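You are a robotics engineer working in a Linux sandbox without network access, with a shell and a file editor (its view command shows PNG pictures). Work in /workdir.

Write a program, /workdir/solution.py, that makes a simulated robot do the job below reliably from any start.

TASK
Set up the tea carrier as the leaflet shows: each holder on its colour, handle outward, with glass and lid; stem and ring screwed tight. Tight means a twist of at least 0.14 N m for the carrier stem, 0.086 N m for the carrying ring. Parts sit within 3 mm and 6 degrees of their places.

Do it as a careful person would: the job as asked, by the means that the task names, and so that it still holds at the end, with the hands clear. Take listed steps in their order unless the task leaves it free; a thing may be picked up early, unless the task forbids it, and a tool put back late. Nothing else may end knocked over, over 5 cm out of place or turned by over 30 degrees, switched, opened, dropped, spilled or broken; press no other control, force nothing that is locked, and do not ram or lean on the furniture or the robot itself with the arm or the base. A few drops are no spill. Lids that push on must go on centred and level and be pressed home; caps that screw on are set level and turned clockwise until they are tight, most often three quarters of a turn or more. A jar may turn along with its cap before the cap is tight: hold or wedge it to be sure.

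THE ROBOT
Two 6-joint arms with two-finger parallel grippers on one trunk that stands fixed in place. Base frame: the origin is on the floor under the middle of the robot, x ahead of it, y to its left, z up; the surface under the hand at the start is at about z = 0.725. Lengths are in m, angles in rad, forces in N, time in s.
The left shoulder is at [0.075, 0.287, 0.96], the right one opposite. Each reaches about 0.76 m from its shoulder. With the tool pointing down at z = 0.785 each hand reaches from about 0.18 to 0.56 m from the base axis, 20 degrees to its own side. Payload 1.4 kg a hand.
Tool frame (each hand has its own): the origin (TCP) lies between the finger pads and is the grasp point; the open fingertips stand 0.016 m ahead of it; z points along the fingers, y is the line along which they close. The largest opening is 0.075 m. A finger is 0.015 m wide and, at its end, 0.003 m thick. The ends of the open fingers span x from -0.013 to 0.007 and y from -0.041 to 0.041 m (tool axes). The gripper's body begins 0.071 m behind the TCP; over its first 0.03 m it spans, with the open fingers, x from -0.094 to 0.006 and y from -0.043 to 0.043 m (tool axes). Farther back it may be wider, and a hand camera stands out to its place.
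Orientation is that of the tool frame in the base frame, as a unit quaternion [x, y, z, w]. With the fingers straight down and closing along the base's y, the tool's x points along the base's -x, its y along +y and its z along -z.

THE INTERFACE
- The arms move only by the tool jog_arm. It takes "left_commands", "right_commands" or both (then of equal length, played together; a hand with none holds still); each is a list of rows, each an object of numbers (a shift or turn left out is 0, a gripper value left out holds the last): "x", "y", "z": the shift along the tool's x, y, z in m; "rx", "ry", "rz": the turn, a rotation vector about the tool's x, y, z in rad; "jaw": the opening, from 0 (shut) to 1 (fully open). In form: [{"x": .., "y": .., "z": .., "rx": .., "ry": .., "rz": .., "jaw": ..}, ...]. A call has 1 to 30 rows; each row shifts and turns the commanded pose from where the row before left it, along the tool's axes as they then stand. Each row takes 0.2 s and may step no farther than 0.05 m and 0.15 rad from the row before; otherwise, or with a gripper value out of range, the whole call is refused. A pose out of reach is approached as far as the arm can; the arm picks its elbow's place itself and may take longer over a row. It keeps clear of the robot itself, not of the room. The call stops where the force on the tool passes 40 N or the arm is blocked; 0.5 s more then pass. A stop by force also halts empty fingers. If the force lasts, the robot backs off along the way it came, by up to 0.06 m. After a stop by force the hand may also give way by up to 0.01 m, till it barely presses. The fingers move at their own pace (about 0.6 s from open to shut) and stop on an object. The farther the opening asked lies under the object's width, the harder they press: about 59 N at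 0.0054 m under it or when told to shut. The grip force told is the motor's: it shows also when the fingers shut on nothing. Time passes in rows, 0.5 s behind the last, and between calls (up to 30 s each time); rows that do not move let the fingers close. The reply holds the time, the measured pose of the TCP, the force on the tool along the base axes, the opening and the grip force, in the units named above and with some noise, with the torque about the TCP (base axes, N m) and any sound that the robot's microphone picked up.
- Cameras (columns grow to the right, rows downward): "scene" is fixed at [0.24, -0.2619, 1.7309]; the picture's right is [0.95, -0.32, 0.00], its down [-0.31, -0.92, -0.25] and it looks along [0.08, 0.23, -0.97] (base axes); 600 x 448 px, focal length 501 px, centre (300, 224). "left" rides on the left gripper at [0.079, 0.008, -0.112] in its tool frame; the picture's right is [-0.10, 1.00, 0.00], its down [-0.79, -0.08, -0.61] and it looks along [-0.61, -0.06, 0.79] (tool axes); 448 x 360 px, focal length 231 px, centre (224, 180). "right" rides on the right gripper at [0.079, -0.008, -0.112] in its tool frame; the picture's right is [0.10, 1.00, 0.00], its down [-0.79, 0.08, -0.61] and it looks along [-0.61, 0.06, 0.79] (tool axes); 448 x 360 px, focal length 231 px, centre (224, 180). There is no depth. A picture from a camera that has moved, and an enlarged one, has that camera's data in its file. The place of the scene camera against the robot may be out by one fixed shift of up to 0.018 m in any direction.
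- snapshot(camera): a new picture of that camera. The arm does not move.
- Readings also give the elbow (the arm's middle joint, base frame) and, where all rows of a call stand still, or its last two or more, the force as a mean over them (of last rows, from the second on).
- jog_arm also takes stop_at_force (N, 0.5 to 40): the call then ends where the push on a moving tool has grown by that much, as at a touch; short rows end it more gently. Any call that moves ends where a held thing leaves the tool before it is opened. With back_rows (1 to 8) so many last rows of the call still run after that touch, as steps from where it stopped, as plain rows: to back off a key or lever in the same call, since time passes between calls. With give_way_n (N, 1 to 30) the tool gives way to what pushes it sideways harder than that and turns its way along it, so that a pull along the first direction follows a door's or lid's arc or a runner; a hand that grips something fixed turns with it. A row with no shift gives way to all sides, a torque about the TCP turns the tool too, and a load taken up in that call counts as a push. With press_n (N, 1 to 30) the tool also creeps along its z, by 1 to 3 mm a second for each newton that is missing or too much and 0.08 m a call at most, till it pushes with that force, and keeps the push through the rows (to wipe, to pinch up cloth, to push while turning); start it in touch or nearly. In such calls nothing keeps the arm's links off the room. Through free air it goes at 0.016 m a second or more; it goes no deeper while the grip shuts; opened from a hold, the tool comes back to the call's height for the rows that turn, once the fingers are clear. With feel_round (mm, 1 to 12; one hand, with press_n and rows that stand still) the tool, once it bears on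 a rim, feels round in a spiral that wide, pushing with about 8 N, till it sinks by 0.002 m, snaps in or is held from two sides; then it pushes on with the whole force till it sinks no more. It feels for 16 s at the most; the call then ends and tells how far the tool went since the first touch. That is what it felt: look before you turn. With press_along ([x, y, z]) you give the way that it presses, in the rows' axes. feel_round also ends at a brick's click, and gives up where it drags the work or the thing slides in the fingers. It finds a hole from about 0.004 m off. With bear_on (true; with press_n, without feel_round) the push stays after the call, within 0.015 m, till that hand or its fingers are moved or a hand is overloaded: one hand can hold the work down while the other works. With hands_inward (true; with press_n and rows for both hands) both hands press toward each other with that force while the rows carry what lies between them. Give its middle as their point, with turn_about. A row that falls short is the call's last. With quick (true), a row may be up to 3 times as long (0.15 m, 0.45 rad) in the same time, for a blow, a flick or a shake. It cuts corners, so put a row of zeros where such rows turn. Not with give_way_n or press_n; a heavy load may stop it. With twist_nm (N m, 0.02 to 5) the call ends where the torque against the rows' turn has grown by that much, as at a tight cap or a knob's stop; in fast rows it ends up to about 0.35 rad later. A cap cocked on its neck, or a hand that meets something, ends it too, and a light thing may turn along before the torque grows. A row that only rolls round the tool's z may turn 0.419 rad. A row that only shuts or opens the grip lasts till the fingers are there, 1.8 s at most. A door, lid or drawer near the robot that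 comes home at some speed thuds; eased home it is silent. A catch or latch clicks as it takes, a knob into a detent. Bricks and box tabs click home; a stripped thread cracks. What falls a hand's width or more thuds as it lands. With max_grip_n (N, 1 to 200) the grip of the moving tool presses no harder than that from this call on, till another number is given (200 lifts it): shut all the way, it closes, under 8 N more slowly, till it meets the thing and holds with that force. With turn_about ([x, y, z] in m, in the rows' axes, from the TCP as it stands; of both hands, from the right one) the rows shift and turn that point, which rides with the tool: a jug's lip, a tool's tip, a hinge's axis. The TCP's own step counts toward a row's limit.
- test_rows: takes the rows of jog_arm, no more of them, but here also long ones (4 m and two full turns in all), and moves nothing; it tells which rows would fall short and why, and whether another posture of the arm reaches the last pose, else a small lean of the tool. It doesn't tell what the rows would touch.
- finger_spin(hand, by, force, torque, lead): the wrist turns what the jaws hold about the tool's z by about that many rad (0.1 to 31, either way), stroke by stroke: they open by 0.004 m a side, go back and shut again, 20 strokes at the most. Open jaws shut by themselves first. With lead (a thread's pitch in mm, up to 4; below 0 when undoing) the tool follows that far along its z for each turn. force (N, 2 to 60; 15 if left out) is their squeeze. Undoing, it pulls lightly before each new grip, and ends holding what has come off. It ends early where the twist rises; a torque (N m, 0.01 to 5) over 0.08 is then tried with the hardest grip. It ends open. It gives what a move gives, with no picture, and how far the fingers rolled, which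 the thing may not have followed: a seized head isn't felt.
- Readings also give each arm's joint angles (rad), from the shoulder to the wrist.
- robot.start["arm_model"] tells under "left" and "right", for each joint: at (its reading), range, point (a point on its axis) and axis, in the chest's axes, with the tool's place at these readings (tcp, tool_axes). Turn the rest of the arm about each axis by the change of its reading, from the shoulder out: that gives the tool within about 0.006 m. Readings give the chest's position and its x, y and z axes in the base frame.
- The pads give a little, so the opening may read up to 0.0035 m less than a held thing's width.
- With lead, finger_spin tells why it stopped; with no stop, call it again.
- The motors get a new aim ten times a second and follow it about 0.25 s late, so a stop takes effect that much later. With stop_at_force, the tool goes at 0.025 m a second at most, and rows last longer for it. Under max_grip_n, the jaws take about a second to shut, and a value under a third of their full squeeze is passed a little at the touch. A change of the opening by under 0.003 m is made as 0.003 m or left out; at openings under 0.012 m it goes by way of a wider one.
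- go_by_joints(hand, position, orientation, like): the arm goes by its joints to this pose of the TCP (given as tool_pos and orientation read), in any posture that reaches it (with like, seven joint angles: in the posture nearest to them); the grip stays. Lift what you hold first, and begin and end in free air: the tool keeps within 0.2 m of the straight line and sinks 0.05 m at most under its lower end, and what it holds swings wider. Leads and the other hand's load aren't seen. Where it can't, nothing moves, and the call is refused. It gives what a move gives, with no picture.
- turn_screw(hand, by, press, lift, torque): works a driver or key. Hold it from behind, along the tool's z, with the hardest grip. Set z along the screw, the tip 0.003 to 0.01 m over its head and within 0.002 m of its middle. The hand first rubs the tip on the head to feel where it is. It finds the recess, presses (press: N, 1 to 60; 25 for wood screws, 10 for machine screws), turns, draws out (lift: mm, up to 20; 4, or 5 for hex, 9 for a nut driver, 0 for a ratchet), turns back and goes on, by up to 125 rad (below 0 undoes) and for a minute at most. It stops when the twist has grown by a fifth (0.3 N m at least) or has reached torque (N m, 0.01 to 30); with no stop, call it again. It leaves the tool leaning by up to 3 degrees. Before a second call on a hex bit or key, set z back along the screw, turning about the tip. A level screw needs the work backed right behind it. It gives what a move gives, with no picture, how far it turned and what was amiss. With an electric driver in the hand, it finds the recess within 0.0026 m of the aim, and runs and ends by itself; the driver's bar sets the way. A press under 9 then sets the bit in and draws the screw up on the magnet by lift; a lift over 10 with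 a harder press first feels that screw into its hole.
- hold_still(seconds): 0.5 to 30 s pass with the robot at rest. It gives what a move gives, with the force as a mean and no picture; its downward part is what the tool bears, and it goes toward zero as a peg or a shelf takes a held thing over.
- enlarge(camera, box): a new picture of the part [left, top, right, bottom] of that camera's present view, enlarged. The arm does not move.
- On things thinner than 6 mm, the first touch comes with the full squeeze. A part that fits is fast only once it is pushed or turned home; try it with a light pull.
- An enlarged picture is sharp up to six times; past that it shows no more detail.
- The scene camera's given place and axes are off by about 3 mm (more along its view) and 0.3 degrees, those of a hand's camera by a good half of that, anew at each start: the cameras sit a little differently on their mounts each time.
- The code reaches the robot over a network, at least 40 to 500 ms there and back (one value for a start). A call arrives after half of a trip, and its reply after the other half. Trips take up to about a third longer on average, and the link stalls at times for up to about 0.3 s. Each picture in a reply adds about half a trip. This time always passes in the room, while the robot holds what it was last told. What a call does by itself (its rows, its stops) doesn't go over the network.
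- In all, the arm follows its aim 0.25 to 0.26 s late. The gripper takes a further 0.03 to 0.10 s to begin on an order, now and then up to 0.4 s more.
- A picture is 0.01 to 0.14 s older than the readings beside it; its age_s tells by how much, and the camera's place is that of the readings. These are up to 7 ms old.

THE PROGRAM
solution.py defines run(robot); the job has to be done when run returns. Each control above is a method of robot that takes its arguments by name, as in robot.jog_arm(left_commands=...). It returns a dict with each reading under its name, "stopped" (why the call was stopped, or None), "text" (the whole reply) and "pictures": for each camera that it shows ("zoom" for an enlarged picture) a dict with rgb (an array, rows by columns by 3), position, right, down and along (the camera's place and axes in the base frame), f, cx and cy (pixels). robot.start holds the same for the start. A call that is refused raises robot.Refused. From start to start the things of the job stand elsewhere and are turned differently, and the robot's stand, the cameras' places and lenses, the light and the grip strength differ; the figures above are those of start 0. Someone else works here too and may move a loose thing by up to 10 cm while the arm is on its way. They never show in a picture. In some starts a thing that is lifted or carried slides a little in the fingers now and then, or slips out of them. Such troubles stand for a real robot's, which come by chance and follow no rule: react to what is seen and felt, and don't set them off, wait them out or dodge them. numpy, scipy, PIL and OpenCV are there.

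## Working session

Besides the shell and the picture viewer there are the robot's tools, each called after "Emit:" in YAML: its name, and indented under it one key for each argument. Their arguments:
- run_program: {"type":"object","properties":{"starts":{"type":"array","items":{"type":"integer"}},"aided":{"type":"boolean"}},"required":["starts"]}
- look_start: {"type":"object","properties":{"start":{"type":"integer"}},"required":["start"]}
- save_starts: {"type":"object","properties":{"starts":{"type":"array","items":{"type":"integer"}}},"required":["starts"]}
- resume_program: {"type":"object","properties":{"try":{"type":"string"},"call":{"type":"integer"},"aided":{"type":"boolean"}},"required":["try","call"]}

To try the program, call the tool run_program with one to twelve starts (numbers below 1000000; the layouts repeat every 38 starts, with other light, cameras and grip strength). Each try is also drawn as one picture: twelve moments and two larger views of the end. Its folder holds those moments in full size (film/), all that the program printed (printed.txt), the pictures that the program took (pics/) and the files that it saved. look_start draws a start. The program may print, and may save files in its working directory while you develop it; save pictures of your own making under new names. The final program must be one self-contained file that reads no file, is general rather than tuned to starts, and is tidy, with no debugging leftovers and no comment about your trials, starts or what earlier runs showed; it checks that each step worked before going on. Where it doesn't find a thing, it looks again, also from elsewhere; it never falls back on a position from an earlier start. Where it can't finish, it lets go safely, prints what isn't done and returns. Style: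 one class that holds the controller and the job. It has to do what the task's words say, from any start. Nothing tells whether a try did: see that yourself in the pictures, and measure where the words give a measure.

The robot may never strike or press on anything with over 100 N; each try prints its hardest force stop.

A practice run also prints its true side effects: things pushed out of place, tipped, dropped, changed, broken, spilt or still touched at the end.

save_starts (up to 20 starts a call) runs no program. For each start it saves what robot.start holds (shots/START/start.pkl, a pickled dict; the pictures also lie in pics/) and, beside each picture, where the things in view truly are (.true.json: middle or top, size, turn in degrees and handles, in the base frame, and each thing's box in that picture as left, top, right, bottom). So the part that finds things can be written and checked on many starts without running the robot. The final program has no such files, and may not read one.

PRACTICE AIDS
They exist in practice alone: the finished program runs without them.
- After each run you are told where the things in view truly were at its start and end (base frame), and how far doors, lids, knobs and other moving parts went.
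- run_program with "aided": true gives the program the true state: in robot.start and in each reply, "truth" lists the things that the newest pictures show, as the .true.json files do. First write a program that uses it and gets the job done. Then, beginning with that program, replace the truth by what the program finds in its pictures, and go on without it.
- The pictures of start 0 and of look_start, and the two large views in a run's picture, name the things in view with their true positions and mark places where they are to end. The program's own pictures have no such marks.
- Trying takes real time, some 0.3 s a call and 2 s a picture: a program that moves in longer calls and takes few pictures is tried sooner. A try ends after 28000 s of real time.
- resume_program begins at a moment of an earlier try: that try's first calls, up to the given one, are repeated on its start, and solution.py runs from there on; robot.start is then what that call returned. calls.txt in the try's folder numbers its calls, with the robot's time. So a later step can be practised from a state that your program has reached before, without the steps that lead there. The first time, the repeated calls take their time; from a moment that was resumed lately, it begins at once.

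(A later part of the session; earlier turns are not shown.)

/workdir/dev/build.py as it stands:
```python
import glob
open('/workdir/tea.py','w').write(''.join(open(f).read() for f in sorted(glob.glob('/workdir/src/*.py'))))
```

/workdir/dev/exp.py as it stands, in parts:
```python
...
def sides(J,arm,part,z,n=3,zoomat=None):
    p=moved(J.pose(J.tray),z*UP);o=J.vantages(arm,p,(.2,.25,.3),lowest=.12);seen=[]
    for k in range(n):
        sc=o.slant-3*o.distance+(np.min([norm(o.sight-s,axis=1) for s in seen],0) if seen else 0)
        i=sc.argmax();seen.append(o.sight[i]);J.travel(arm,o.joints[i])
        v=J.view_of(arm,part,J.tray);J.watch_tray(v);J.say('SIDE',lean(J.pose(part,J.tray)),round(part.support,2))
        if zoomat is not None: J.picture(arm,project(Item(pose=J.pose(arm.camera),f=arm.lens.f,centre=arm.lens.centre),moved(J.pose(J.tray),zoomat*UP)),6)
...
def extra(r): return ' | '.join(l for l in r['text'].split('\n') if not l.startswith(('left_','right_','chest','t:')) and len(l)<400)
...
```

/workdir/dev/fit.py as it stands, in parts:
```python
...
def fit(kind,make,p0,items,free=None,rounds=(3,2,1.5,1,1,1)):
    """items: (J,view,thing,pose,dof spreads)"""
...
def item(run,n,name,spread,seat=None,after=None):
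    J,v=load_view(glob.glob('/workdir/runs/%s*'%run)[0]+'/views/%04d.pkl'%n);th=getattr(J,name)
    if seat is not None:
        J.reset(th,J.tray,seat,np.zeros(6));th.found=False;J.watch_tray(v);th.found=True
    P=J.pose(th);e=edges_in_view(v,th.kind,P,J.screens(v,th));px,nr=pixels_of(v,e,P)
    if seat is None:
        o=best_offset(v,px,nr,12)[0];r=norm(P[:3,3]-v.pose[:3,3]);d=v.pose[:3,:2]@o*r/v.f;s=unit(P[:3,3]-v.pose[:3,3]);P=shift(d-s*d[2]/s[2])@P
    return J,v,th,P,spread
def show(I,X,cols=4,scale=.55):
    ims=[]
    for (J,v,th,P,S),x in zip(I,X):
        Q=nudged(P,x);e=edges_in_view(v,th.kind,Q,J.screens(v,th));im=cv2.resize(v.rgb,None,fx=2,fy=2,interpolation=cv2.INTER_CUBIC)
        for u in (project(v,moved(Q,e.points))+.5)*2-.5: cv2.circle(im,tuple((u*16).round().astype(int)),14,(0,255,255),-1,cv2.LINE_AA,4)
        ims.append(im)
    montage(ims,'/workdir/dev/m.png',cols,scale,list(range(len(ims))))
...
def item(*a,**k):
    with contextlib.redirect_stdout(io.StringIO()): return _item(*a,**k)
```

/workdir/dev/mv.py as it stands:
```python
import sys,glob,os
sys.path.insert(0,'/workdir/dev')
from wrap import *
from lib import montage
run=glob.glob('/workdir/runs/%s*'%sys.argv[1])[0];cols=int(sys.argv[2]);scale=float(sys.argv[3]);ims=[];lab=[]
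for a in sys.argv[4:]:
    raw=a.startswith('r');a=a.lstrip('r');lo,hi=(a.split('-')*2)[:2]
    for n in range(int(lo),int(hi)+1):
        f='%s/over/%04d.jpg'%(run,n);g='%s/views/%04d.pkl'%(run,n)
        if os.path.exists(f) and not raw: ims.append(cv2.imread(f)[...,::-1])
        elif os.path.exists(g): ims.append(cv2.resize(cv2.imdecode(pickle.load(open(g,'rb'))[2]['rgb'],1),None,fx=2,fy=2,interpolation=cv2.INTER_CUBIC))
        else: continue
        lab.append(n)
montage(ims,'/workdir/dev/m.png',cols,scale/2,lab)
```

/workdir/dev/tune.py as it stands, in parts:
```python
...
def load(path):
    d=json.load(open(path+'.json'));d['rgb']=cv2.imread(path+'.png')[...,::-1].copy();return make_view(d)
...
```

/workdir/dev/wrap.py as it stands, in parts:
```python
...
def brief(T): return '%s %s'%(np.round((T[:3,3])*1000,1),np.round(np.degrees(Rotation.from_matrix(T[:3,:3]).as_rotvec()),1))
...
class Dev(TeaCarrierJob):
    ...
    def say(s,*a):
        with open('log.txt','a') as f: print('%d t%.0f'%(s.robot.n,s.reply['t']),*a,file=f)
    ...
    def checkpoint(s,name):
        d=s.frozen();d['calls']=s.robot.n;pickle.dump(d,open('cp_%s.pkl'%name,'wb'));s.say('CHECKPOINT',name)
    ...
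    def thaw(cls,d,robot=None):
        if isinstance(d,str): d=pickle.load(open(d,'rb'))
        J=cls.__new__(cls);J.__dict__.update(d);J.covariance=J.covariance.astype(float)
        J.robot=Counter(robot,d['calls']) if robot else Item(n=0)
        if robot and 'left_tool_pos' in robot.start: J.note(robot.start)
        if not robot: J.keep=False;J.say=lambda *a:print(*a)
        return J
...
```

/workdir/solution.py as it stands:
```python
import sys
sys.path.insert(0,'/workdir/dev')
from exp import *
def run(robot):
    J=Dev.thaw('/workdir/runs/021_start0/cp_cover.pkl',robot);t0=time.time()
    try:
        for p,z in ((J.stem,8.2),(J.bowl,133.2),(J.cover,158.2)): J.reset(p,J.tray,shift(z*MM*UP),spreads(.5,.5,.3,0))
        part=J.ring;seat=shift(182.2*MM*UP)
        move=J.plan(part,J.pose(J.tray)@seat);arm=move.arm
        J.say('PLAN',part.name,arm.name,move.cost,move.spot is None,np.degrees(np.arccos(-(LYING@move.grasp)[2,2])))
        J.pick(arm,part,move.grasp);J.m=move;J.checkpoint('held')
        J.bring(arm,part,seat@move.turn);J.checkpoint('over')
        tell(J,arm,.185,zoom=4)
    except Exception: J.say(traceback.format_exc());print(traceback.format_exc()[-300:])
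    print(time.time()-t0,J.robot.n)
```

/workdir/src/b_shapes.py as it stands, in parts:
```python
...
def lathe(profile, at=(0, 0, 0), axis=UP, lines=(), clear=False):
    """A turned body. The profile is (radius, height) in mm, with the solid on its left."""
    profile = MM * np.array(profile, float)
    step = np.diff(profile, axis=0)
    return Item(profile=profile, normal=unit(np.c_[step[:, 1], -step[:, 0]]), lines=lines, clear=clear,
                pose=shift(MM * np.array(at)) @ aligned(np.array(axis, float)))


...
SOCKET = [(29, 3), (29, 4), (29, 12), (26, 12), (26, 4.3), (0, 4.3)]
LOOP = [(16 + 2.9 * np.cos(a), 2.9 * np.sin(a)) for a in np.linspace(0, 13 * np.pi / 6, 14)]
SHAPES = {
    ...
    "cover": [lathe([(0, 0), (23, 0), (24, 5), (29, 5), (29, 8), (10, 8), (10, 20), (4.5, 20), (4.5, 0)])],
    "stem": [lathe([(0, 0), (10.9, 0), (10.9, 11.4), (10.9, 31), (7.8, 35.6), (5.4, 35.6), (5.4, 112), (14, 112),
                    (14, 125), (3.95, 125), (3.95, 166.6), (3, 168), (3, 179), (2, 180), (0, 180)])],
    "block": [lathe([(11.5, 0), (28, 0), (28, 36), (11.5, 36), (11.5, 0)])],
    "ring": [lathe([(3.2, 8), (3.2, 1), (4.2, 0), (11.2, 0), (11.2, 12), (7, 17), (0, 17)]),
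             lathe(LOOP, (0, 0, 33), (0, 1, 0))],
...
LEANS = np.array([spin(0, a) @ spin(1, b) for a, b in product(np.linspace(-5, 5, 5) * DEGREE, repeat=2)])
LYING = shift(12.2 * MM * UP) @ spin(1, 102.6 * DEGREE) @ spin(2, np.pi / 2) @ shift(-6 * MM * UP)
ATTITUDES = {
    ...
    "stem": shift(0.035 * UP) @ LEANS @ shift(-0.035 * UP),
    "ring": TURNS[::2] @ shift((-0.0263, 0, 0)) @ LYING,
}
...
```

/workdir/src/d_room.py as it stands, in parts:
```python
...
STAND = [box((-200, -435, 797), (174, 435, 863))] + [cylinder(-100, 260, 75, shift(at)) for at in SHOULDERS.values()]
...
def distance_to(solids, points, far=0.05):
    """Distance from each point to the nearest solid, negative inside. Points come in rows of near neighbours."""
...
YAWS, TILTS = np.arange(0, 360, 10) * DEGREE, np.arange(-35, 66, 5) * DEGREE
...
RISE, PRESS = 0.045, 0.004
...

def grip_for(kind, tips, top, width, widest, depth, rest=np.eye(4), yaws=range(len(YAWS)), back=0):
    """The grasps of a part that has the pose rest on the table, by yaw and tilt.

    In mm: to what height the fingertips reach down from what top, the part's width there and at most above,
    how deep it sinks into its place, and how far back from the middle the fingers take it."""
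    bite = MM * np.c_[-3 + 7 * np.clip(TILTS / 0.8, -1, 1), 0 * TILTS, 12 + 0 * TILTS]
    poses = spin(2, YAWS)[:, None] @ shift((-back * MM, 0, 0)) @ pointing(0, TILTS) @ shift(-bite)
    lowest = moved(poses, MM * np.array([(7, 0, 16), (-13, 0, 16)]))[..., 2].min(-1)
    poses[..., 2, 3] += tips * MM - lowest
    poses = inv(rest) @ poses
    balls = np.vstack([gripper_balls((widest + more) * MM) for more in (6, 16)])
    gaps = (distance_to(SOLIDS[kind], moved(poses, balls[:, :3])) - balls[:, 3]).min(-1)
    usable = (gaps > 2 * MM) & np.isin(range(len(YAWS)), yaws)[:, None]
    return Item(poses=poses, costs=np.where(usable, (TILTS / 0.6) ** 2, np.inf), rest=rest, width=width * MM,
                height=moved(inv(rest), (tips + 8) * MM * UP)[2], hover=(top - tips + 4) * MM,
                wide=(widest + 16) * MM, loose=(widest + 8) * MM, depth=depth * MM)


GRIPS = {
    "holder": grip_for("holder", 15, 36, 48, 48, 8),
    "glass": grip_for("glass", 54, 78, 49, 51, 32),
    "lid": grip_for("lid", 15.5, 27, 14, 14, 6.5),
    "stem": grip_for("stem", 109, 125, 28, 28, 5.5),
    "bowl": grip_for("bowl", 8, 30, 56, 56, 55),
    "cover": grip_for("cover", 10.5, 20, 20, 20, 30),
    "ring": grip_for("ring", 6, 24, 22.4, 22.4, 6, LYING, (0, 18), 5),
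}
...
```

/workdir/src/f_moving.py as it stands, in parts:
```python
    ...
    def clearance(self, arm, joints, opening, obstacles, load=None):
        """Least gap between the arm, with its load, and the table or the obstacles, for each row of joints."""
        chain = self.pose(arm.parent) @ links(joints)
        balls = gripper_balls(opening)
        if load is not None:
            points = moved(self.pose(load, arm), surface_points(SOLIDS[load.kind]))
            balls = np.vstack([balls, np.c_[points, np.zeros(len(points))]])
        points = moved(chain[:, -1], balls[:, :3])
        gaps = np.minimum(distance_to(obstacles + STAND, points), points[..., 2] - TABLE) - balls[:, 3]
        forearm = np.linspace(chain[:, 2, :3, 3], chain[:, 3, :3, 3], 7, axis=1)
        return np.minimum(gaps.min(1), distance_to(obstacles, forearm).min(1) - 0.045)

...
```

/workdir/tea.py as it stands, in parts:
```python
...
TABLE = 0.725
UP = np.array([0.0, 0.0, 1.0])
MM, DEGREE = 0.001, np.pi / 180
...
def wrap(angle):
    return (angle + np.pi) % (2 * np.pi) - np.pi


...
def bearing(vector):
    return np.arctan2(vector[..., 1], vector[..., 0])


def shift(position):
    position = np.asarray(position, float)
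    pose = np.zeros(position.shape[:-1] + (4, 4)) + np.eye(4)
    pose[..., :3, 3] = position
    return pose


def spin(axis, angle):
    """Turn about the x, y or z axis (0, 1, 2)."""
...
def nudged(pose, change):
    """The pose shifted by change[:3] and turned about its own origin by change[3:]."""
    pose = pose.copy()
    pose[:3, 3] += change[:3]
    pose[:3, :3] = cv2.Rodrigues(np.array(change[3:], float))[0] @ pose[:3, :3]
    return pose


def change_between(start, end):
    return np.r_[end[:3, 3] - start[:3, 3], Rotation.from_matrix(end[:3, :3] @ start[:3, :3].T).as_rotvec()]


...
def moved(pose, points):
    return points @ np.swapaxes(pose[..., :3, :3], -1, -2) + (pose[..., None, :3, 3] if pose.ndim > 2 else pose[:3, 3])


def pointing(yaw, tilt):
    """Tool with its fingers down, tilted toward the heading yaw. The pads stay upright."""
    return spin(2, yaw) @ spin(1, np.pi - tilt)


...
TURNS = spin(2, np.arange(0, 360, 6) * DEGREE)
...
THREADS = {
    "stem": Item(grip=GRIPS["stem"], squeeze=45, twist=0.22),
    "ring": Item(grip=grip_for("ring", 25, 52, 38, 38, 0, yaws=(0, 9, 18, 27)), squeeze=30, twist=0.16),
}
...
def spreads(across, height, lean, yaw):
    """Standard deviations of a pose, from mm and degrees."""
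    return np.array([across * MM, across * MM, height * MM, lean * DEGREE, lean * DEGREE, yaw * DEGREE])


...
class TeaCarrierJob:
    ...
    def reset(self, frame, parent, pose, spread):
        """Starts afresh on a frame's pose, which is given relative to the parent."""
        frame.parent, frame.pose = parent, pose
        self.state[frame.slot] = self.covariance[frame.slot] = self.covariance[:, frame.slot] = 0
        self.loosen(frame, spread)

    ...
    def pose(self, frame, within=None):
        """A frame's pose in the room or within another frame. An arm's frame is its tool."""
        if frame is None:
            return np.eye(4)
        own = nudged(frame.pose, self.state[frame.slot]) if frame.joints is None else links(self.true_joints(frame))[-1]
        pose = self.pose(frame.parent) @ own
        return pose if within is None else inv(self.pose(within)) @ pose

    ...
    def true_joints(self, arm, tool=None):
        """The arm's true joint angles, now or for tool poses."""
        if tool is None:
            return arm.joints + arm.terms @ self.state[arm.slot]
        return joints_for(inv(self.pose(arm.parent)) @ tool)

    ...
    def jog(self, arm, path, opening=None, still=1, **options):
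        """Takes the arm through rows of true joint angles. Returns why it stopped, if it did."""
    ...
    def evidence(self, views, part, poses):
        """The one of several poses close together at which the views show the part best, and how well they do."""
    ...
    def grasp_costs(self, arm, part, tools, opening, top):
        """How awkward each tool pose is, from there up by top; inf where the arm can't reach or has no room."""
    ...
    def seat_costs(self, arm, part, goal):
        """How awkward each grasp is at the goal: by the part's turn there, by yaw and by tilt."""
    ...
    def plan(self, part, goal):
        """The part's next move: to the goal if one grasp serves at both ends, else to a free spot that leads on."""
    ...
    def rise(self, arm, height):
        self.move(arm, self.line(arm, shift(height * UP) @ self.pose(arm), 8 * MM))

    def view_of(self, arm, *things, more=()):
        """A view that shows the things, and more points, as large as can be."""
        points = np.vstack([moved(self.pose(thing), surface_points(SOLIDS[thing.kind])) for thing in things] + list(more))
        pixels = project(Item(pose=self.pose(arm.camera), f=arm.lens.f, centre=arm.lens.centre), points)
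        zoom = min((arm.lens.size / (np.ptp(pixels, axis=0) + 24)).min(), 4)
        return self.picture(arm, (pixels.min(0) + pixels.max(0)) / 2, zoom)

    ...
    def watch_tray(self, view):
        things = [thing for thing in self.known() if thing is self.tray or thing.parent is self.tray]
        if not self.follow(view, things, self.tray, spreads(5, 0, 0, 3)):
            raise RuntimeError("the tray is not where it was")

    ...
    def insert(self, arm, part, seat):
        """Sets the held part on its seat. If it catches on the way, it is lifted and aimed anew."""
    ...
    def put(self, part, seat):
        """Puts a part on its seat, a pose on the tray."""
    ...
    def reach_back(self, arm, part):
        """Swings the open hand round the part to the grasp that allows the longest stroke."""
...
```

```bash
cd /workdir && python - <<'E'
p='src/b_shapes.py';s=open(p).read()
s=s.replace("LYING = shift(12.2 * MM * UP) @ spin(1, 102.6 * DEGREE) @ spin(2, np.pi / 2) @ shift(-6 * MM * UP)","LYING = shift(6.3 * MM * UP) @ spin(1, 102.6 * DEGREE) @ spin(2, np.pi / 2) @ shift(-0.033 * UP)")
s=s.replace("TURNS[::2] @ shift((-0.0263, 0, 0)) @ LYING","TURNS[::2] @ LYING")
s=s.replace("(10.9, 31), (7.8, 35.6), (5.4, 35.6)","(10.9, 31.6), (8, 36), (5.4, 36)")
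open(p,'w').write(s)
p='src/d_room.py';s=open(p).read()
s=s.replace("rest=np.eye(4), yaws=range(len(YAWS)), back=0):","rest=np.eye(4), yaws=range(len(YAWS))):")
s=s.replace('''    how deep it sinks into its place, and how far back from the middle the fingers take it."""''','''    and how deep it sinks into its place."""''')
s=s.replace("poses = spin(2, YAWS)[:, None] @ shift((-back * MM, 0, 0)) @ pointing(0, TILTS) @ shift(-bite)","poses = pointing(*np.meshgrid(YAWS, TILTS, indexing=\"ij\")) @ shift(-bite)")
s=s.replace('grip_for("ring", 6, 24, 22.4, 22.4, 6, LYING, (0, 18), 5)','grip_for("ring", 0.5, 24, 38, 38, 6, LYING)')
open(p,'w').write(s)
p='src/f_moving.py';s=open(p).read()
s=s.replace("        gaps = np.minimum(distance_to(obstacles + STAND, points), points[..., 2] - TABLE) - balls[:, 3]\n","        heights = points[..., 2] - TABLE + 0.012 * (balls[:, 3] == 0)\n        gaps = np.minimum(distance_to(obstacles + STAND, points), heights) - balls[:, 3]\n")
open(p,'w').write(s)
E
python dev/build.py
python - <<'E'
p='/workdir/solution.py';s=open(p).read()
s=s.replace("        move=J.plan(","        P=J.pose(part);J.reset(part,None,shift(np.r_[moved(P,.033*UP)[:2],TABLE])@spin(2,bearing(P[:3,2]))@LYING,spreads(3,1,2,6))\n        move=J.plan(")
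open(p,'w').write(s)
E
cd dev; python -c "
from wrap import *
J=Dev.thaw('/workdir/runs/021_start0/cp_cover.pkl');seat=shift(182.2*MM*UP);part=J.ring
P=J.pose(part);J.reset(part,None,shift(np.r_[moved(P,.033*UP)[:2],TABLE])@spin(2,bearing(P[:3,2]))@LYING,spreads(3,1,2,6))
print(np.isfinite(GRIPS['ring'].costs).sum(1),GRIPS['ring'].height)
for a in J.arms: print(J.seat_costs(a,J.ring,J.pose(J.tray)@seat).min((0,1)),J.grasp_costs(a,J.ring,J.pose(J.ring)@GRIPS['ring'].poses,.054,RISE)[0])
m=J.plan(J.ring,J.pose(J.tray)@seat);print(m.cost,m.spot,m.arm.name)"
```

```text
[21 21 21 12  0  0  0  0  0  0  0  0  0  0  0  3 18 21 21 21 18  3  0  0  0  0  0  0  0  0  0  0  0 12 21 21] 0.03252008486892761
[0.44 0.49 0.53 0.57 0.65  inf  inf  inf  inf  inf  inf  inf  inf  inf  inf  inf  inf  inf  inf  inf  inf] [inf inf inf inf inf inf inf inf inf inf inf inf inf inf inf inf inf inf inf inf inf]
[0.49 0.55 0.6  0.68 1.07  inf  inf  inf  inf  inf  inf  inf  inf  inf  inf  inf  inf  inf  inf  inf  inf] [ inf  inf  inf 3.66 0.26 0.26 0.26 0.26 0.26 0.3  0.46 0.64 0.83 0.94 0.9  0.81 0.79 0.71  inf  inf  inf]
1.5181118970189917 None right
```

Emit:
resume_program:
  try: "021_start0"
  call: 634

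```text
start 0: the program ran to its end; ended at 1226 s after 17 calls; force stops 0; side effects: tr ring is still touched; picture: runs/022_start0/film.png
truly, at the start (base frame, m): tea carrier middle [0.353, -0.038, 0.734], turned -88.0 degrees; red glass holder middle [0.353, 0.121, 0.743], turned 10.0 degrees; small tea glass middle [0.27, -0.189, 0.764], turned 178.0 degrees; tea lid middle [0.532, 0.116, 0.738], turned -100.0 degrees; yellow glass holder middle [0.262, 0.233, 0.743], turned -62.0 degrees; small tea glass middle [0.37, -0.218, 0.764], turned -23.0 degrees; tea lid middle [0.55, 0.029, 0.738], turned -92.0 degrees; green glass holder middle [0.26, 0.137, 0.743], turned 39.0 degrees; small tea glass middle [0.555, -0.125, 0.764], turned -89.0 degrees; tea lid middle [0.559, -0.054, 0.738], turned -92.0 degrees; blue glass holder middle [0.447, 0.129, 0.743], turned 57.0 degrees; small tea glass middle [0.273, -0.349, 0.764], turned 144.0 degrees; tea lid middle [0.554, -0.231, 0.738], turned 62.0 degrees; white glass holder middle [0.354, 0.214, 0.743], turned 60.0 degrees; small tea glass middle [0.35, -0.295, 0.764], turned -90.0 degrees; tea lid middle [0.254, -0.263, 0.738], turned 2.0 degrees
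truly, at the end (base frame, m): tea carrier middle [0.353, -0.038, 0.734], turned -88.0 degrees; red glass holder middle [0.279, -0.041, 0.747], turned 178.0 degrees; small tea glass middle [0.329, 0.024, 0.772], turned -141.0 degrees; tea lid middle [0.405, 0.003, 0.819], turned -140.0 degrees; yellow glass holder middle [0.334, -0.11, 0.747], turned -106.0 degrees; tea lid middle [0.336, -0.101, 0.819], turned -98.0 degrees; tea lid middle [0.286, -0.042, 0.819], turned 115.0 degrees; white glass holder middle [0.327, 0.032, 0.747], turned 110.0 degrees; tea lid middle [0.33, 0.023, 0.819], turned 2.0 degrees; carrier sugar bowl middle [0.353, -0.039, 0.873], turned 143.0 degrees; copper bowl cover middle [0.353, -0.039, 0.893], turned -113.0 degrees; carrier stem middle [0.353, -0.038, 0.823], turned 0.0 degrees; carrying ring middle [0.353, -0.04, 0.942], turned -178.0 degrees; stem block middle [0.431, -0.321, 0.745], turned -83.0 degrees; carrier leaflet middle [0.737, -0.07, 0.858], turned -89.0 degrees
37.638476610183716 651
```

```bash
cd /workdir && cat runs/022_start0/log.txt | sed -E 's/ +/ /g; s/(holder|glass|lid):[0-9.]+ \[[^]]*\]//g; s/ +/ /g' | cut -c1-250; python dev/mv.py 022 3 1 635-655
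```

```text
634 t1188 PLAN ring right 1.5181118970189917 True 14.999999999999996
638 t1201 follow 638 [134, 135] 0.0s ring:0.50 [-1.8 2.5 -0.2]
639 t1204 miss [-0.01 1.12 1.56 0.34 0.06 -0.18]
640 t1204 follow 640 [121, 121] 0.0s ring:0.45 [ 0. 0. -0.2]
641 t1206 at [ 0.67 0.59 -0.26 0.11 0.08 -0.06]
642 t1208 opening 0.037 22.8
644 t1210 follow 644 [111, 120] 0.0s ring:0.47 [-0.4 0. -0.1]
644 t1210 CHECKPOINT held
646 t1217 follow 646 [132, 134] 0.0s ring:0.57 [-0. 0. -0.]
646 t1217 follow 646 [70, 75] 0.1s cover:0.56 [-1.6 -0. -0.3]
647 t1220 miss [ 0.75 -0.84 -0.87 -0.13 -0.06 -0.23]
648 t1220 follow 648 [124, 124] 0.0s ring:0.56 [-0. 0. 0.]
648 t1220 follow 648 [118, 124] 0.2s bowl:0.51 [-0.3 0.1 0. ] cover:0.58 [-0.3 0.2 0.1] stem:0.39 [-0.4 0.1 0. ]
649 t1223 miss [ 0.65 -0.42 0.46 0.19 -0.05 -0.03]
650 t1225 miss [-0.25 0.23 0.06 -0.11 0.4 -0.01]
650 t1225 CHECKPOINT over
651 t1225 TRUTH 0 []
```

View /workdir/dev/m.png

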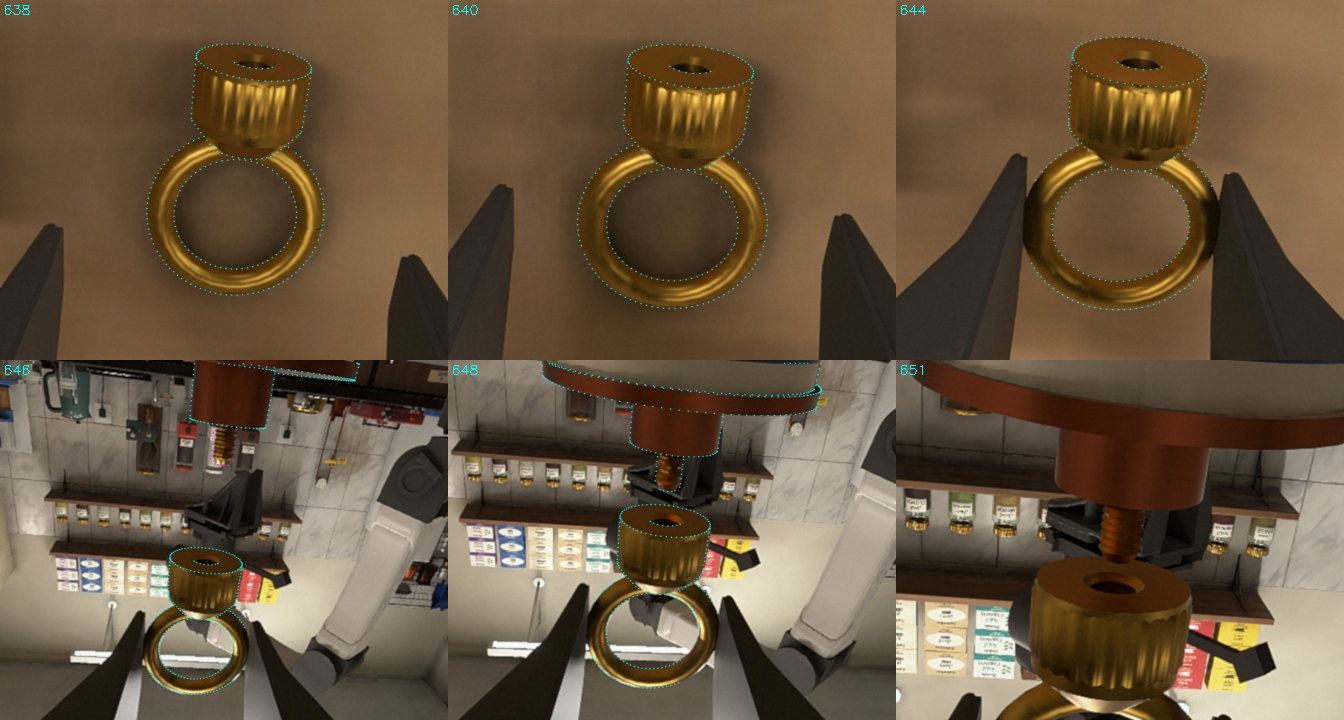

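```bash
cd /workdir/dev && cat > t7.py <<'E'
from fit import *
def mk(p):
    L=[(p[0]+p[1]*np.cos(a),p[1]*np.sin(a)) for a in np.linspace(0,13*np.pi/6,14)]
    return [lathe([(3.2,8),(3.2,1),(p[3],0),(p[4],0),(p[4],p[5]),(p[6],p[7]),(0,p[7])]),lathe(L,(0,0,p[2]),(0,1,0))]
p0=[16,2.9,33,4.2,11.2,12,7,17]
I=[item('022',n,'ring',spreads(3,1,4,5)) for n in (638,640)]+[item('022',n,'ring',spreads(1.5,1.5,4,4)) for n in (644,646,648,651)]
p,X=fit('ring',mk,p0,I)
for (J,v,th,P,S),x in zip(I,X):
    Q=nudged(P,x);print(moved(Q,.033*UP)*1e3,np.degrees(np.arccos(Q[2,2])),np.degrees(Q[2,0]),moved(inv(J.pose(v.arm))@Q,p[2]*MM*UP)*1e3)
show([I[k] for k in (1,2,5)],[X[k] for k in (1,2,5)],3)
E
python t7.py
```

```text
ring [15.93  2.85 33.    4.2  11.09 12.71  5.63 17.69] +- [0.07 0.03 0.15 1.   0.07 0.16 0.42 0.31]
[0.55 0.51 0.59 0.59 0.59 0.56]
[[-0.1  0.3 -0.   0.3 -0.3 -0.8]
 [ 0.2  0.1 -0.2  0.5  0.1 -0.3]
 [ 0.1  0.1 -0.4 -3.   0.4  0.5]
 [-0.1 -0.3 -0.2  0.2  0.3 -2. ]
 [ 0.  -0.1 -0.1  0.1  0.2 -1. ]
 [ 0.  -0.4 -0.2 -0.1 -0.1 -0. ]]
[ 452.18 -223.85  731.45] 102.3094768984823 0.2554685609005836 [-14.55   2.67  63.42]
[ 452.38 -223.99  731.  ] 102.36708699988345 0.6234234585971608 [-11.88   1.25  37.41]
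[ 451.11 -223.8   767.25] 103.09893107587263 -2.8749627468702714 [-5.16  0.12 11.77]
[346.52 -37.7  972.36] 0.577359205833352 0.26938271600958896 [-4.86 -0.03 11.03]
[345.59 -35.01 953.85] 0.46659963195753057 0.402604730606583 [-5.01 -0.06 11.14]
[346.2  -36.25 948.83] 0.32357544231747426 -0.3142935412304614 [-4.92  0.05 10.84]
```

View /workdir/dev/m.png

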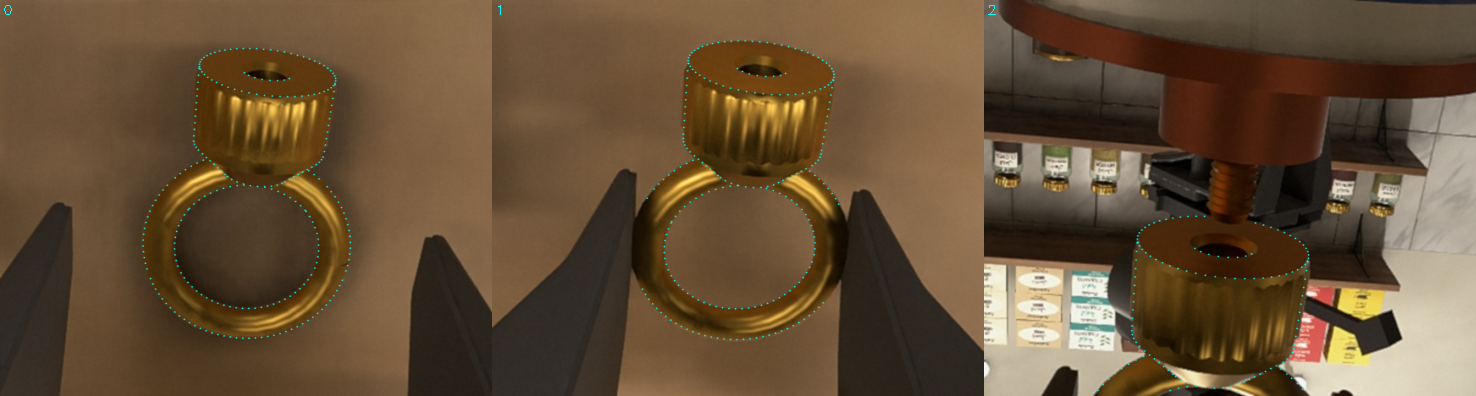

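```bash
cd /workdir && python - <<'E'
p='src/b_shapes.py';s=open(p).read()
s=s.replace("(4.2, 0), (11.2, 0), (11.2, 12), (7, 17), (0, 17)]),","(4.2, 0), (11, 0), (11, 12.8), (5.8, 17.8), (0, 17.8)], lines=(2,)),")
s=s.replace("(16 + 2.9 * np.cos(a), 2.9 * np.sin(a))","(15.95 + 2.83 * np.cos(a), 2.83 * np.sin(a))")
open(p,'w').write(s)
p='/workdir/solution.py';s=open(p).read()
s=s[:s.index("        move=J.plan(")]+"        J.put(part,seat);J.checkpoint('ring');sides(J,J.arms[1],part,.19,2,.18)\n"+s[s.index("    except Exc"):]
open(p,'w').write(s)
E
python dev/build.py
```

```text
(no output)
```

Emit:
resume_program:
  try: "021_start0"
  call: 634

```text
start 0: the program ran to its end; ended at 1544 s after 205 calls; force stops 0; side effects: tr ring is still touched; picture: runs/023_start0/film.png
truly, at the start (base frame, m): tea carrier middle [0.353, -0.038, 0.734], turned -88.0 degrees; red glass holder middle [0.353, 0.121, 0.743], turned 10.0 degrees; small tea glass middle [0.27, -0.189, 0.764], turned 178.0 degrees; tea lid middle [0.532, 0.116, 0.738], turned -100.0 degrees; yellow glass holder middle [0.262, 0.233, 0.743], turned -62.0 degrees; small tea glass middle [0.37, -0.218, 0.764], turned -23.0 degrees; tea lid middle [0.55, 0.029, 0.738], turned -92.0 degrees; green glass holder middle [0.26, 0.137, 0.743], turned 39.0 degrees; small tea glass middle [0.555, -0.125, 0.764], turned -89.0 degrees; tea lid middle [0.559, -0.054, 0.738], turned -92.0 degrees; blue glass holder middle [0.447, 0.129, 0.743], turned 57.0 degrees; small tea glass middle [0.273, -0.349, 0.764], turned 144.0 degrees; tea lid middle [0.554, -0.231, 0.738], turned 62.0 degrees; white glass holder middle [0.354, 0.214, 0.743], turned 60.0 degrees; small tea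 glass middle [0.35, -0.295, 0.764], turned -90.0 degrees; tea lid middle [0.254, -0.263, 0.738], turned 2.0 degrees
truly, at the end (base frame, m): tea carrier middle [0.353, -0.038, 0.734], turned -88.0 degrees; red glass holder middle [0.279, -0.04, 0.747], turned 178.0 degrees; small tea glass middle [0.33, 0.024, 0.772], turned -141.0 degrees; tea lid middle [0.405, 0.003, 0.819], turned -140.0 degrees; yellow glass holder middle [0.334, -0.11, 0.747], turned -106.0 degrees; small tea glass middle [0.337, -0.101, 0.772], turned -38.0 degrees; tea lid middle [0.408, -0.076, 0.819], turned -105.0 degrees; green glass holder middle [0.415, -0.08, 0.747], turned -38.0 degrees; small tea glass middle [0.406, 0.003, 0.772], turned -59.0 degrees; tea lid middle [0.336, -0.101, 0.819], turned -98.0 degrees; blue glass holder middle [0.412, 0.008, 0.747], turned 38.0 degrees; small tea glass middle [0.288, -0.042, 0.772], turned -151.0 degrees; tea lid middle [0.286, -0.042, 0.819], turned 115.0 degrees; white glass holder middle [0.327, 0.032, 0.747], turned 110.0 degrees; small tea glass middle [0.409, -0.075, 0.772], turned -104.0 degrees; tea lid middle [0.33, 0.023, 0.819], turned 2.0 degrees
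 ~~~~~~~~~^^^^^^^^^^^
  File "/workdir/tea.py", line 807, in move
    raise RuntimeError("the %s arm was stopped: %s" % (arm.name, self.reply["stopped"]))
RuntimeError: the right arm was stopped: stopped in row 1 (right hand): the held thing left the tool; the commanded pose is now the measured one

819.1747255325317 839
```

```bash
cd /workdir && grep -v -E "follow|match|miss" runs/023_start0/log.txt | sed -E 's/ +/ /g' | cut -c1-150 > /tmp/l.txt; head -32 /tmp/l.txt; echo ...; grep -E "STROKE" /tmp/l.txt | cut -c1-90; echo ...; grep -B45 Traceback /tmp/l.txt
```

```text
634 t1188 PLAN ring right 1.5181118970189917 True 14.999999999999996
641 t1207 at [ 0.76 0.47 -0.59 -0.1 0.07 -0.31]
642 t1208 opening 0.0369 22.8
651 t1226 sink -0.004 [ 0.6 1.24 1.62 0.61 -0.45 -0.2 ] [-0.9, -1.5, 2.4]
652 t1228 twist [0.04, 0.06, -0.01] [-0.1, -0.8, 0.9] 36.9 -19.6 [ 2.78 10.53 211.89]
653 t1229 twist [0.05, 0.01, 0.07] [-2.2, -3.3, 2.0] 36.9 -20.3 [ 5.81 8.63 211.07]
654 t1230 twist [-0.1, -0.09, 0.03] [0.5, -0.6, -0.7] 36.9 -19.8 [ 8.42 6.29 210.95]
655 t1232 twist [-0.17, -0.06, -0.02] [0.2, -1.0, 0.9] 36.9 -19.9 [ 9.48 3.35 211.75]
656 t1234 twist [-0.13, -0.03, 0.04] [0.6, -0.1, 2.5] 36.9 -20.2 [ 9.73 -1.22 212.68]
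659 t1236 STROKE 0 ring 0.54 [ -0.1 -0.1 183.4] [ -0. 0.2 -99.8] [344.9 -34.9 724.8] [ -0.2 0.1 -176.9]
660 t1241 back [-49.57 40.39] 15.000000000000018 [-1.28 -2.03 -2.57 -0.33 0.33 -0.65]
663 t1247 twist [-0.01, 0.03, 0.04] [0.5, -0.5, 0.7] 4.7 -19.6 [ 2.8 4.2 222.45]
664 t1248 twist [0.03, 0.0, 0.02] [0.8, -0.7, 1.9] 4.7 -20.1 [ 4.04 3.56 222.67]
665 t1250 twist [-0.04, 0.1, 0.03] [0.8, -0.6, 2.2] 4.7 -19.7 [ 4.73 2.16 222.36]
666 t1251 twist [-0.16, 0.08, 0.0] [-0.5, -0.6, 0.8] 4.7 -20.3 [ 5.19 0.31 222.45]
667 t1253 twist [-0.09, 0.0, -0.01] [1.7, 0.8, 1.2] 4.7 -20.2 [ 4.91 -2.25 222.83]
668 t1254 twist [-0.1, 0.0, 0.05] [0.5, 0.8, 3.2] 4.7 -19.8 [ 3.37 -3.61 222.72]
669 t1256 twist [-0.02, 0.11, 0.04] [0.1, 0.2, 0.2] 4.7 -20.0 [ 2.38 -4.36 222.23]
671 t1257 STROKE 1 ring 0.61 [ -0. -0.1 183.2] [ -0. -0.2 120.5] [345.2 -35.1 724.8] [ -0.2 0.1 -177.2]
672 t1261 back [-99.58 -9.58] 15.000000000000018 [-0.63 -1.18 -1.5 -0.5 0.21 -0.31]
675 t1266 twist [-0.29, -0.08, -0.03] [0.2, 0.7, 1.0] 37.0 -19.4 [ 3.57 1.94 223.3 ]
676 t1267 twist [-0.23, 0.02, 0.06] [2.1, 1.8, 1.2] 37.0 -19.7 [ 4.55 -0.49 223.37]
677 t1268 twist [0.03, -0.03, 0.03] [-0.3, -1.6, 0.6] 37.0 -20.6 [ 3.47 -2.02 223.09]
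678 t1270 twist [0.04, -0.03, 0.01] [-0.5, -0.7, 0.5] 37.0 -19.9 [ 2.85 -3.1 223. ]
679 t1272 twist [0.01, 0.0, 0.01] [-0.5, -0.9, 0.2] 37.0 -20.2 [ 2.04 -4.05 222.91]
681 t1272 STROKE 2 ring 0.64 [ -0.1 -0.1 182.9] [ 0.2 -0. 20.5] [345.2 -35.4 724.8] [ -0.2 0.1 -177.2]
682 t1279 back [-109.55 70.46] 25.000000000000004 [ 0.02 -1.48 0.48 -0.62 -0.09 -0.2 ]
685 t1284 twist [0.0, -0.1, 0.02] [-0.1, 0.9, 3.1] 36.9 -19.8 [ -0.11 3.38 225.79]
686 t1285 twist [-0.02, 0.01, 0.04] [0.6, -0.3, 1.5] 36.9 -19.8 [ 1.57 3.34 225.87]
687 t1287 twist [0.02, 0.0, 0.04] [0.0, 0.5, 2.4] 36.9 -19.9 [ 2.47 3.08 225.53]
688 t1288 twist [0.0, 0.05, 0.01] [-0.5, -0.1, 2.6] 36.9 -19.9 [ 3.43 2.16 225.66]
689 t1290 twist [-0.02, -0.06, 0.02] [-0.8, -0.8, 1.0] 36.9 -20.2 [ 3.78 0.71 225.68]
...
659 t1236 STROKE 0 ring 0.54 [ -0.1 -0.1 183.4] [ -0. 0.2 -99.8] [344.9 -34.9 724.8] [ -0.
671 t1257 STROKE 1 ring 0.61 [ -0. -0.1 183.2] [ -0. -0.2 120.5] [345.2 -35.1 724.8] [ -0.
681 t1272 STROKE 2 ring 0.64 [ -0.1 -0.1 182.9] [ 0.2 -0. 20.5] [345.2 -35.4 724.8] [ -0.2
694 t1295 STROKE 3 ring 0.67 [ -0. -0. 182.5] [ 0.2 0.2 -139.5] [345.5 -35.5 724.8] [ -0.2
704 t1313 STROKE 4 ring 0.59 [ -0. -0.1 182.3] [ 0. -0.1 120.7] [345.6 -35.6 724.8] [ -0.2
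714 t1328 STROKE 5 ring 0.6 [ -0. -0.1 182.1] [ 0.2 -0. 21.1] [345.7 -35.6 724.8] [ -0.2 0
727 t1351 STROKE 6 ring 0.69 [ -0. -0. 181.7] [ -0. 0.1 -138.6] [345.7 -35.6 724.8] [ -0.2
737 t1369 STROKE 7 ring 0.6 [ 0. -0.1 181.5] [ -0. -0.1 121.6] [345.7 -35.6 724.8] [ -0.2 
747 t1384 STROKE 8 ring 0.61 [ -0.1 -0. 181.5] [ 0.1 -0.1 22.1] [345.8 -35.7 724.8] [ -0.2
761 t1408 STROKE 9 ring 0.66 [ -0. -0.1 180.8] [ -0.1 0.3 -157.5] [345.8 -35.7 724.8] [ -0
775 t1432 STROKE 10 ring 0.55 [ -0. 0. 180.3] [ 0. 0.1 23.9] [345.8 -35.8 724.8] [ -0.2 0.
789 t1456 STROKE 11 ring 0.57 [ 0. 0.1 179.9] [ -0. -0. -155.4] [345.8 -35.8 724.8] [ -0.2
803 t1480 STROKE 12 ring 0.53 [ 0. 0.1 179.4] [ 0. 0.1 25.2] [345.8 -35.9 724.8] [ -0.2 0.
817 t1504 STROKE 13 ring 0.57 [ -0. 0. 178.9] [ 0. -0. -153.7] [345.9 -35.9 724.8] [ -0.2 
831 t1528 STROKE 14 ring 0.59 [ -0. 0. 178.4] [ 0. 0. 27.2] [345.9 -35.9 724.8] [ -0.2 0. 
...
782 t1448 twist [-0.12, -0.14, 0.04] [-0.6, 0.6, 1.3] 36.9 -19.8 [ 3.59 2.84 221.09]
783 t1449 twist [-0.22, -0.12, 0.01] [-0.1, 1.5, 0.9] 36.9 -20.0 [ 4.29 1.88 221.31]
784 t1450 twist [-0.08, -0.03, 0.03] [-0.9, -2.1, 0.7] 36.9 -20.4 [ 4.61 -0.11 221.02]
785 t1452 twist [-0.1, 0.03, 0.04] [-0.8, -1.1, -1.6] 36.9 -19.8 [ 4.99 -2.73 221.07]
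786 t1453 twist [-0.05, 0.08, 0.0] [-0.6, -0.3, 0.9] 36.9 -20.5 [ 3.61 -3.72 221. ]
787 t1455 twist [-0.1, 0.17, 0.04] [1.4, 1.5, 1.0] 36.9 -19.5 [ 2.12 -3.52 221.21]
789 t1456 STROKE 11 ring 0.57 [ 0. 0.1 179.9] [ -0. -0. -155.4] [345.8 -35.8 724.8] [ -0.2 0. -177.2]
790 t1463 back [-105.79 74.67] 25.000000000000004 [-0.23 0.24 -0.8 -0.06 -0.26 -0.64]
793 t1467 twist [-0.02, 0.06, 0.02] [0.2, -0.6, 1.8] 36.9 -19.9 [ -0.69 3.63 221.66]
794 t1468 twist [-0.01, 0.13, 0.01] [2.0, 1.4, 2.2] 36.9 -19.8 [ 1.43 3.49 221.73]
795 t1470 twist [0.1, 0.08, 0.04] [-0.8, -1.3, 2.3] 36.9 -20.2 [ 2.77 3.13 221.32]
796 t1471 twist [0.01, 0.0, -0.01] [-0.3, -0.1, 2.7] 36.9 -19.9 [ 3.47 2.42 221.45]
797 t1473 twist [0.03, 0.04, 0.07] [-1.7, -0.8, -0.4] 36.9 -20.0 [ 4.33 0.55 221.33]
798 t1474 twist [-0.07, -0.05, 0.04] [-2.1, -1.1, -0.1] 36.9 -19.9 [ 4.47 -1.24 221.17]
799 t1476 twist [0.1, -0.05, -0.03] [-0.5, -2.0, 0.0] 36.9 -20.5 [ 3.62 -2.64 221.19]
800 t1477 twist [0.01, 0.02, 0.0] [-0.3, -0.4, 0.0] 36.9 -19.9 [ 2.72 -3.64 220.97]
801 t1479 twist [-0.12, 0.21, 0.04] [0.2, -0.3, -0.9] 36.9 -19.6 [ 1.81 -3.14 220.79]
803 t1480 STROKE 12 ring 0.53 [ 0. 0.1 179.4] [ 0. 0.1 25.2] [345.8 -35.9 724.8] [ -0.2 0. -177.2]
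804 t1487 back [-105.25 75.33] 25.000000000000004 [ 1.87 -1.01 -1.6 -0.39 -0.36 -0.64]
807 t1491 twist [0.02, -0.13, 0.02] [-1.1, -0.2, 1.0] 36.9 -19.5 [ -0.96 4.8 220.57]
808 t1492 twist [-0.01, -0.07, 0.03] [0.4, -0.4, 2.0] 36.9 -20.5 [ 1.53 4.17 220.52]
809 t1494 twist [-0.01, 0.0, 0.0] [1.2, 0.2, 1.9] 36.9 -19.9 [ 3.08 4. 220.55]
810 t1495 twist [-0.01, 0.01, 0.0] [-0.7, 0.3, 0.5] 36.9 -19.7 [ 4.17 3.08 220.26]
811 t1497 twist [0.05, -0.02, -0.05] [-2.2, -0.9, -0.2] 36.9 -20.0 [ 4.28 2.02 220.55]
812 t1498 twist [-0.13, 0.01, 0.02] [-0.3, -0.5, 0.2] 36.9 -20.0 [ 5.1 -0.39 220.59]
813 t1500 twist [-0.19, 0.09, 0.0] [-0.9, -0.2, -0.5] 36.9 -19.8 [ 4.51 -2.58 220.26]
814 t1501 twist [-0.02, 0.04, 0.0] [-0.2, 0.2, 0.5] 36.9 -20.4 [ 3.04 -3.47 220.27]
815 t1503 twist [-0.14, 0.24, 0.03] [0.0, 0.0, 0.4] 36.9 -19.6 [ 1.93 -3.78 219.86]
817 t1504 STROKE 13 ring 0.57 [ -0. 0. 178.9] [ 0. -0. -153.7] [345.9 -35.9 724.8] [ -0.2 0. -177.2]
818 t1511 back [-104.66 76.42] 25.000000000000004 [ 0.38 -1.03 -0.26 -0.18 -0.28 -0.65]
821 t1515 twist [0.02, 0.0, 0.1] [-0.4, -2.3, 1.4] 36.9 -19.7 [ -0.39 4.18 221.05]
822 t1516 twist [0.06, 0.08, 0.05] [0.9, 0.1, 1.9] 36.9 -20.2 [ 1.33 4.25 220.76]
823 t1518 twist [-0.09, -0.11, 0.06] [-0.2, 0.3, 2.6] 36.9 -19.8 [ 2.69 3.98 221.08]
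824 t1519 twist [-0.02, -0.01, 0.03] [-1.2, -0.7, 3.0] 36.9 -19.9 [ 3.78 3.06 220.8 ]
825 t1521 twist [-0.03, -0.04, 0.02] [-0.6, 0.0, 1.6] 36.9 -20.2 [ 5.23 1.16 220.85]
826 t1522 twist [-0.04, -0.05, -0.02] [-1.2, -1.4, 1.3] 36.9 -19.8 [ 4.9 -0.8 220.71]
827 t1524 twist [0.0, 0.02, -0.04] [-0.5, -0.3, 0.2] 36.9 -20.0 [ 4.44 -2.6 220.76]
828 t1525 twist [-0.04, 0.08, -0.03] [-1.6, -0.1, 1.4] 36.9 -20.1 [ 3.26 -3.78 220.43]
829 t1527 twist [-0.09, 0.13, 0.01] [-0.7, -0.9, 1.3] 36.9 -19.7 [ 1.99 -3.91 220.42]
831 t1528 STROKE 14 ring 0.59 [ -0. 0. 178.4] [ 0. 0. 27.2] [345.9 -35.9 724.8] [ -0.2 0. -177.2]
832 t1535 back [-103.94 77.31] 25.000000000000004 [-1.13 -1.48 1.29 -0.19 -0.33 -0.45]
835 t1539 twist [0.03, -0.09, 0.01] [-0.1, -0.1, 2.4] 36.9 -19.6 [ -0.91 3.97 221.66]
836 t1540 twist [0.03, 0.13, 0.1] [0.9, 0.0, 2.5] 36.9 -19.5 [ 0.64 4.34 221.65]
837 t1542 twist [-0.04, -0.06, 0.1] [0.4, -0.1, 2.0] 36.5 -19.8 [ 1.21 2.24 221.41]
838 t1544 twist [0.02, -0.05, -0.03] [-1.0, -0.3, -0.9] 19.9 -21.8 [ -1.03 0.17 221.51]
839 t1544 Traceback (most recent call last):
```

```bash
cd /workdir && python - <<'E'
p='/workdir/dev/wrap.py';s=open(p).read()
s=s.replace("        if isinstance(d,str): d=pickle.load(open(d,'rb'))\n","        if isinstance(d,str):\n            f=d;d=pickle.load(open(d,'rb'))\n            if isinstance(d,tuple): d=d[0];d['calls']=int(f[-8:-4])\n")
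open(p,'w').write(s)
E
cat > solution.py <<'E'
import sys
sys.path.insert(0,'/workdir/dev')
from exp import *
def run(robot):
    J=Dev.thaw('/workdir/runs/023_start0/views/0831.pkl',robot);t0=time.time()
    try:
        arm=J.arms[1];part=J.ring;g=THREADS['ring'].grip;full=g.costs.copy()
        def step(a):
            b=J.pose(arm,J.tray);st=J.jog(arm,J.true_joints(arm,J.pose(J.tray)@spin(2,np.linspace(0,-a,3)[1:]*DEGREE)@b));x=extra(J.reply).split('right joints')[0]
            M=[J.reply['right_moment'][2]];J.jog(arm,[]);M.append(J.reply['right_moment'][2])
            J.say('  T',M,J.reply['right_wrist_force'],round(arm.opening*1e3,1),round(np.degrees(change_between(b,J.pose(arm,J.tray))[5]),1),st,x);return st
        for kind,force,n in (('flat',10,7),('across',200,3),('flat',15,4),('flat',22,4),('flat',35,4),('flat',200,4)):
            g.costs=full.copy();g.costs[[0,18] if kind=='across' else [9,27]]+=0;g.costs[[9,27] if kind==ACROSS else [0,18]]+=0
            flat=[k for k in (0,9,18,27) if abs(g.poses[k,7][1,1])>.7];other=[k for k in (0,9,18,27) if k not in flat]
            g.costs[other if kind=='flat' else flat]=np.inf
            J.reach_back(arm,part);J.jog(arm,[],0.0,max_grip_n=force);J.rise(arm,-2*MM);J.say('GRIP',kind,force,flat,arm.opening)
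            for k in range(n):
                if step(10): break
            J.jog(arm,[],g.wide);P=J.pose(part,J.tray);v=J.view_of(arm,part)
            pose,m=J.evidence([v],part,J.pose(J.tray)@shift(P[2,3]*UP)@TURNS[:30]);J.reset(part,J.tray,inv(J.pose(J.tray))@pose,spreads(.3,1,1,5));J.watch_tray(v)
            J.say('AFTER',round(m,2),round(part.support,2),brief(J.pose(part,J.tray)),brief(J.pose(J.tray)))
        J.rise(arm,.05)
    except Exception: J.say(traceback.format_exc());print(traceback.format_exc()[-300:])
    print(time.time()-t0,J.robot.n)
ACROSS='across'
E
```

```text
(no output)
```

Emit:
resume_program:
  try: "023_start0"
  call: 831

```text
start 0: the program ran to its end; ended at 1645 s after 83 calls; force stops 0; side effects: none; picture: runs/024_start0/film.png
truly, at the start (base frame, m): tea carrier middle [0.353, -0.038, 0.734], turned -88.0 degrees; red glass holder middle [0.353, 0.121, 0.743], turned 10.0 degrees; small tea glass middle [0.27, -0.189, 0.764], turned 178.0 degrees; tea lid middle [0.532, 0.116, 0.738], turned -100.0 degrees; yellow glass holder middle [0.262, 0.233, 0.743], turned -62.0 degrees; small tea glass middle [0.37, -0.218, 0.764], turned -23.0 degrees; tea lid middle [0.55, 0.029, 0.738], turned -92.0 degrees; green glass holder middle [0.26, 0.137, 0.743], turned 39.0 degrees; small tea glass middle [0.555, -0.125, 0.764], turned -89.0 degrees; tea lid middle [0.559, -0.054, 0.738], turned -92.0 degrees; blue glass holder middle [0.447, 0.129, 0.743], turned 57.0 degrees; small tea glass middle [0.273, -0.349, 0.764], turned 144.0 degrees; tea lid middle [0.554, -0.231, 0.738], turned 62.0 degrees; white glass holder middle [0.354, 0.214, 0.743], turned 60.0 degrees; small tea glass middle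 [0.35, -0.295, 0.764], turned -90.0 degrees; tea lid middle [0.254, -0.263, 0.738], turned 2.0 degrees
truly, at the end (base frame, m): tea carrier middle [0.352, -0.033, 0.734], turned -111.0 degrees; red glass holder middle [0.282, -0.006, 0.747], turned 156.0 degrees; tea lid middle [0.414, -0.014, 0.819], turned -162.0 degrees; yellow glass holder middle [0.305, -0.091, 0.747], turned -129.0 degrees; small tea glass middle [0.311, -0.085, 0.772], turned -60.0 degrees; tea lid middle [0.388, -0.088, 0.819], turned -127.0 degrees; green glass holder middle [0.392, -0.095, 0.747], turned -61.0 degrees; small tea glass middle [0.416, -0.014, 0.772], turned -81.0 degrees; tea lid middle [0.313, -0.086, 0.819], turned -119.0 degrees; blue glass holder middle [0.424, -0.013, 0.747], turned 15.0 degrees; small tea glass middle [0.289, -0.011, 0.772], turned -173.0 degrees; tea lid middle [0.288, -0.012, 0.819], turned 94.0 degrees; tea lid middle [0.353, 0.032, 0.819], turned -19.0 degrees; carrier sugar bowl middle [0.352, -0.033, 0.873], turned 119.0 degrees; copper bowl cover middle [0.352, -0.033, 0.893], turned -137.0 degrees; carrier stem middle [0.352, -0.033, 0.823], turned -24.0 degrees
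343.77385807037354 914
```

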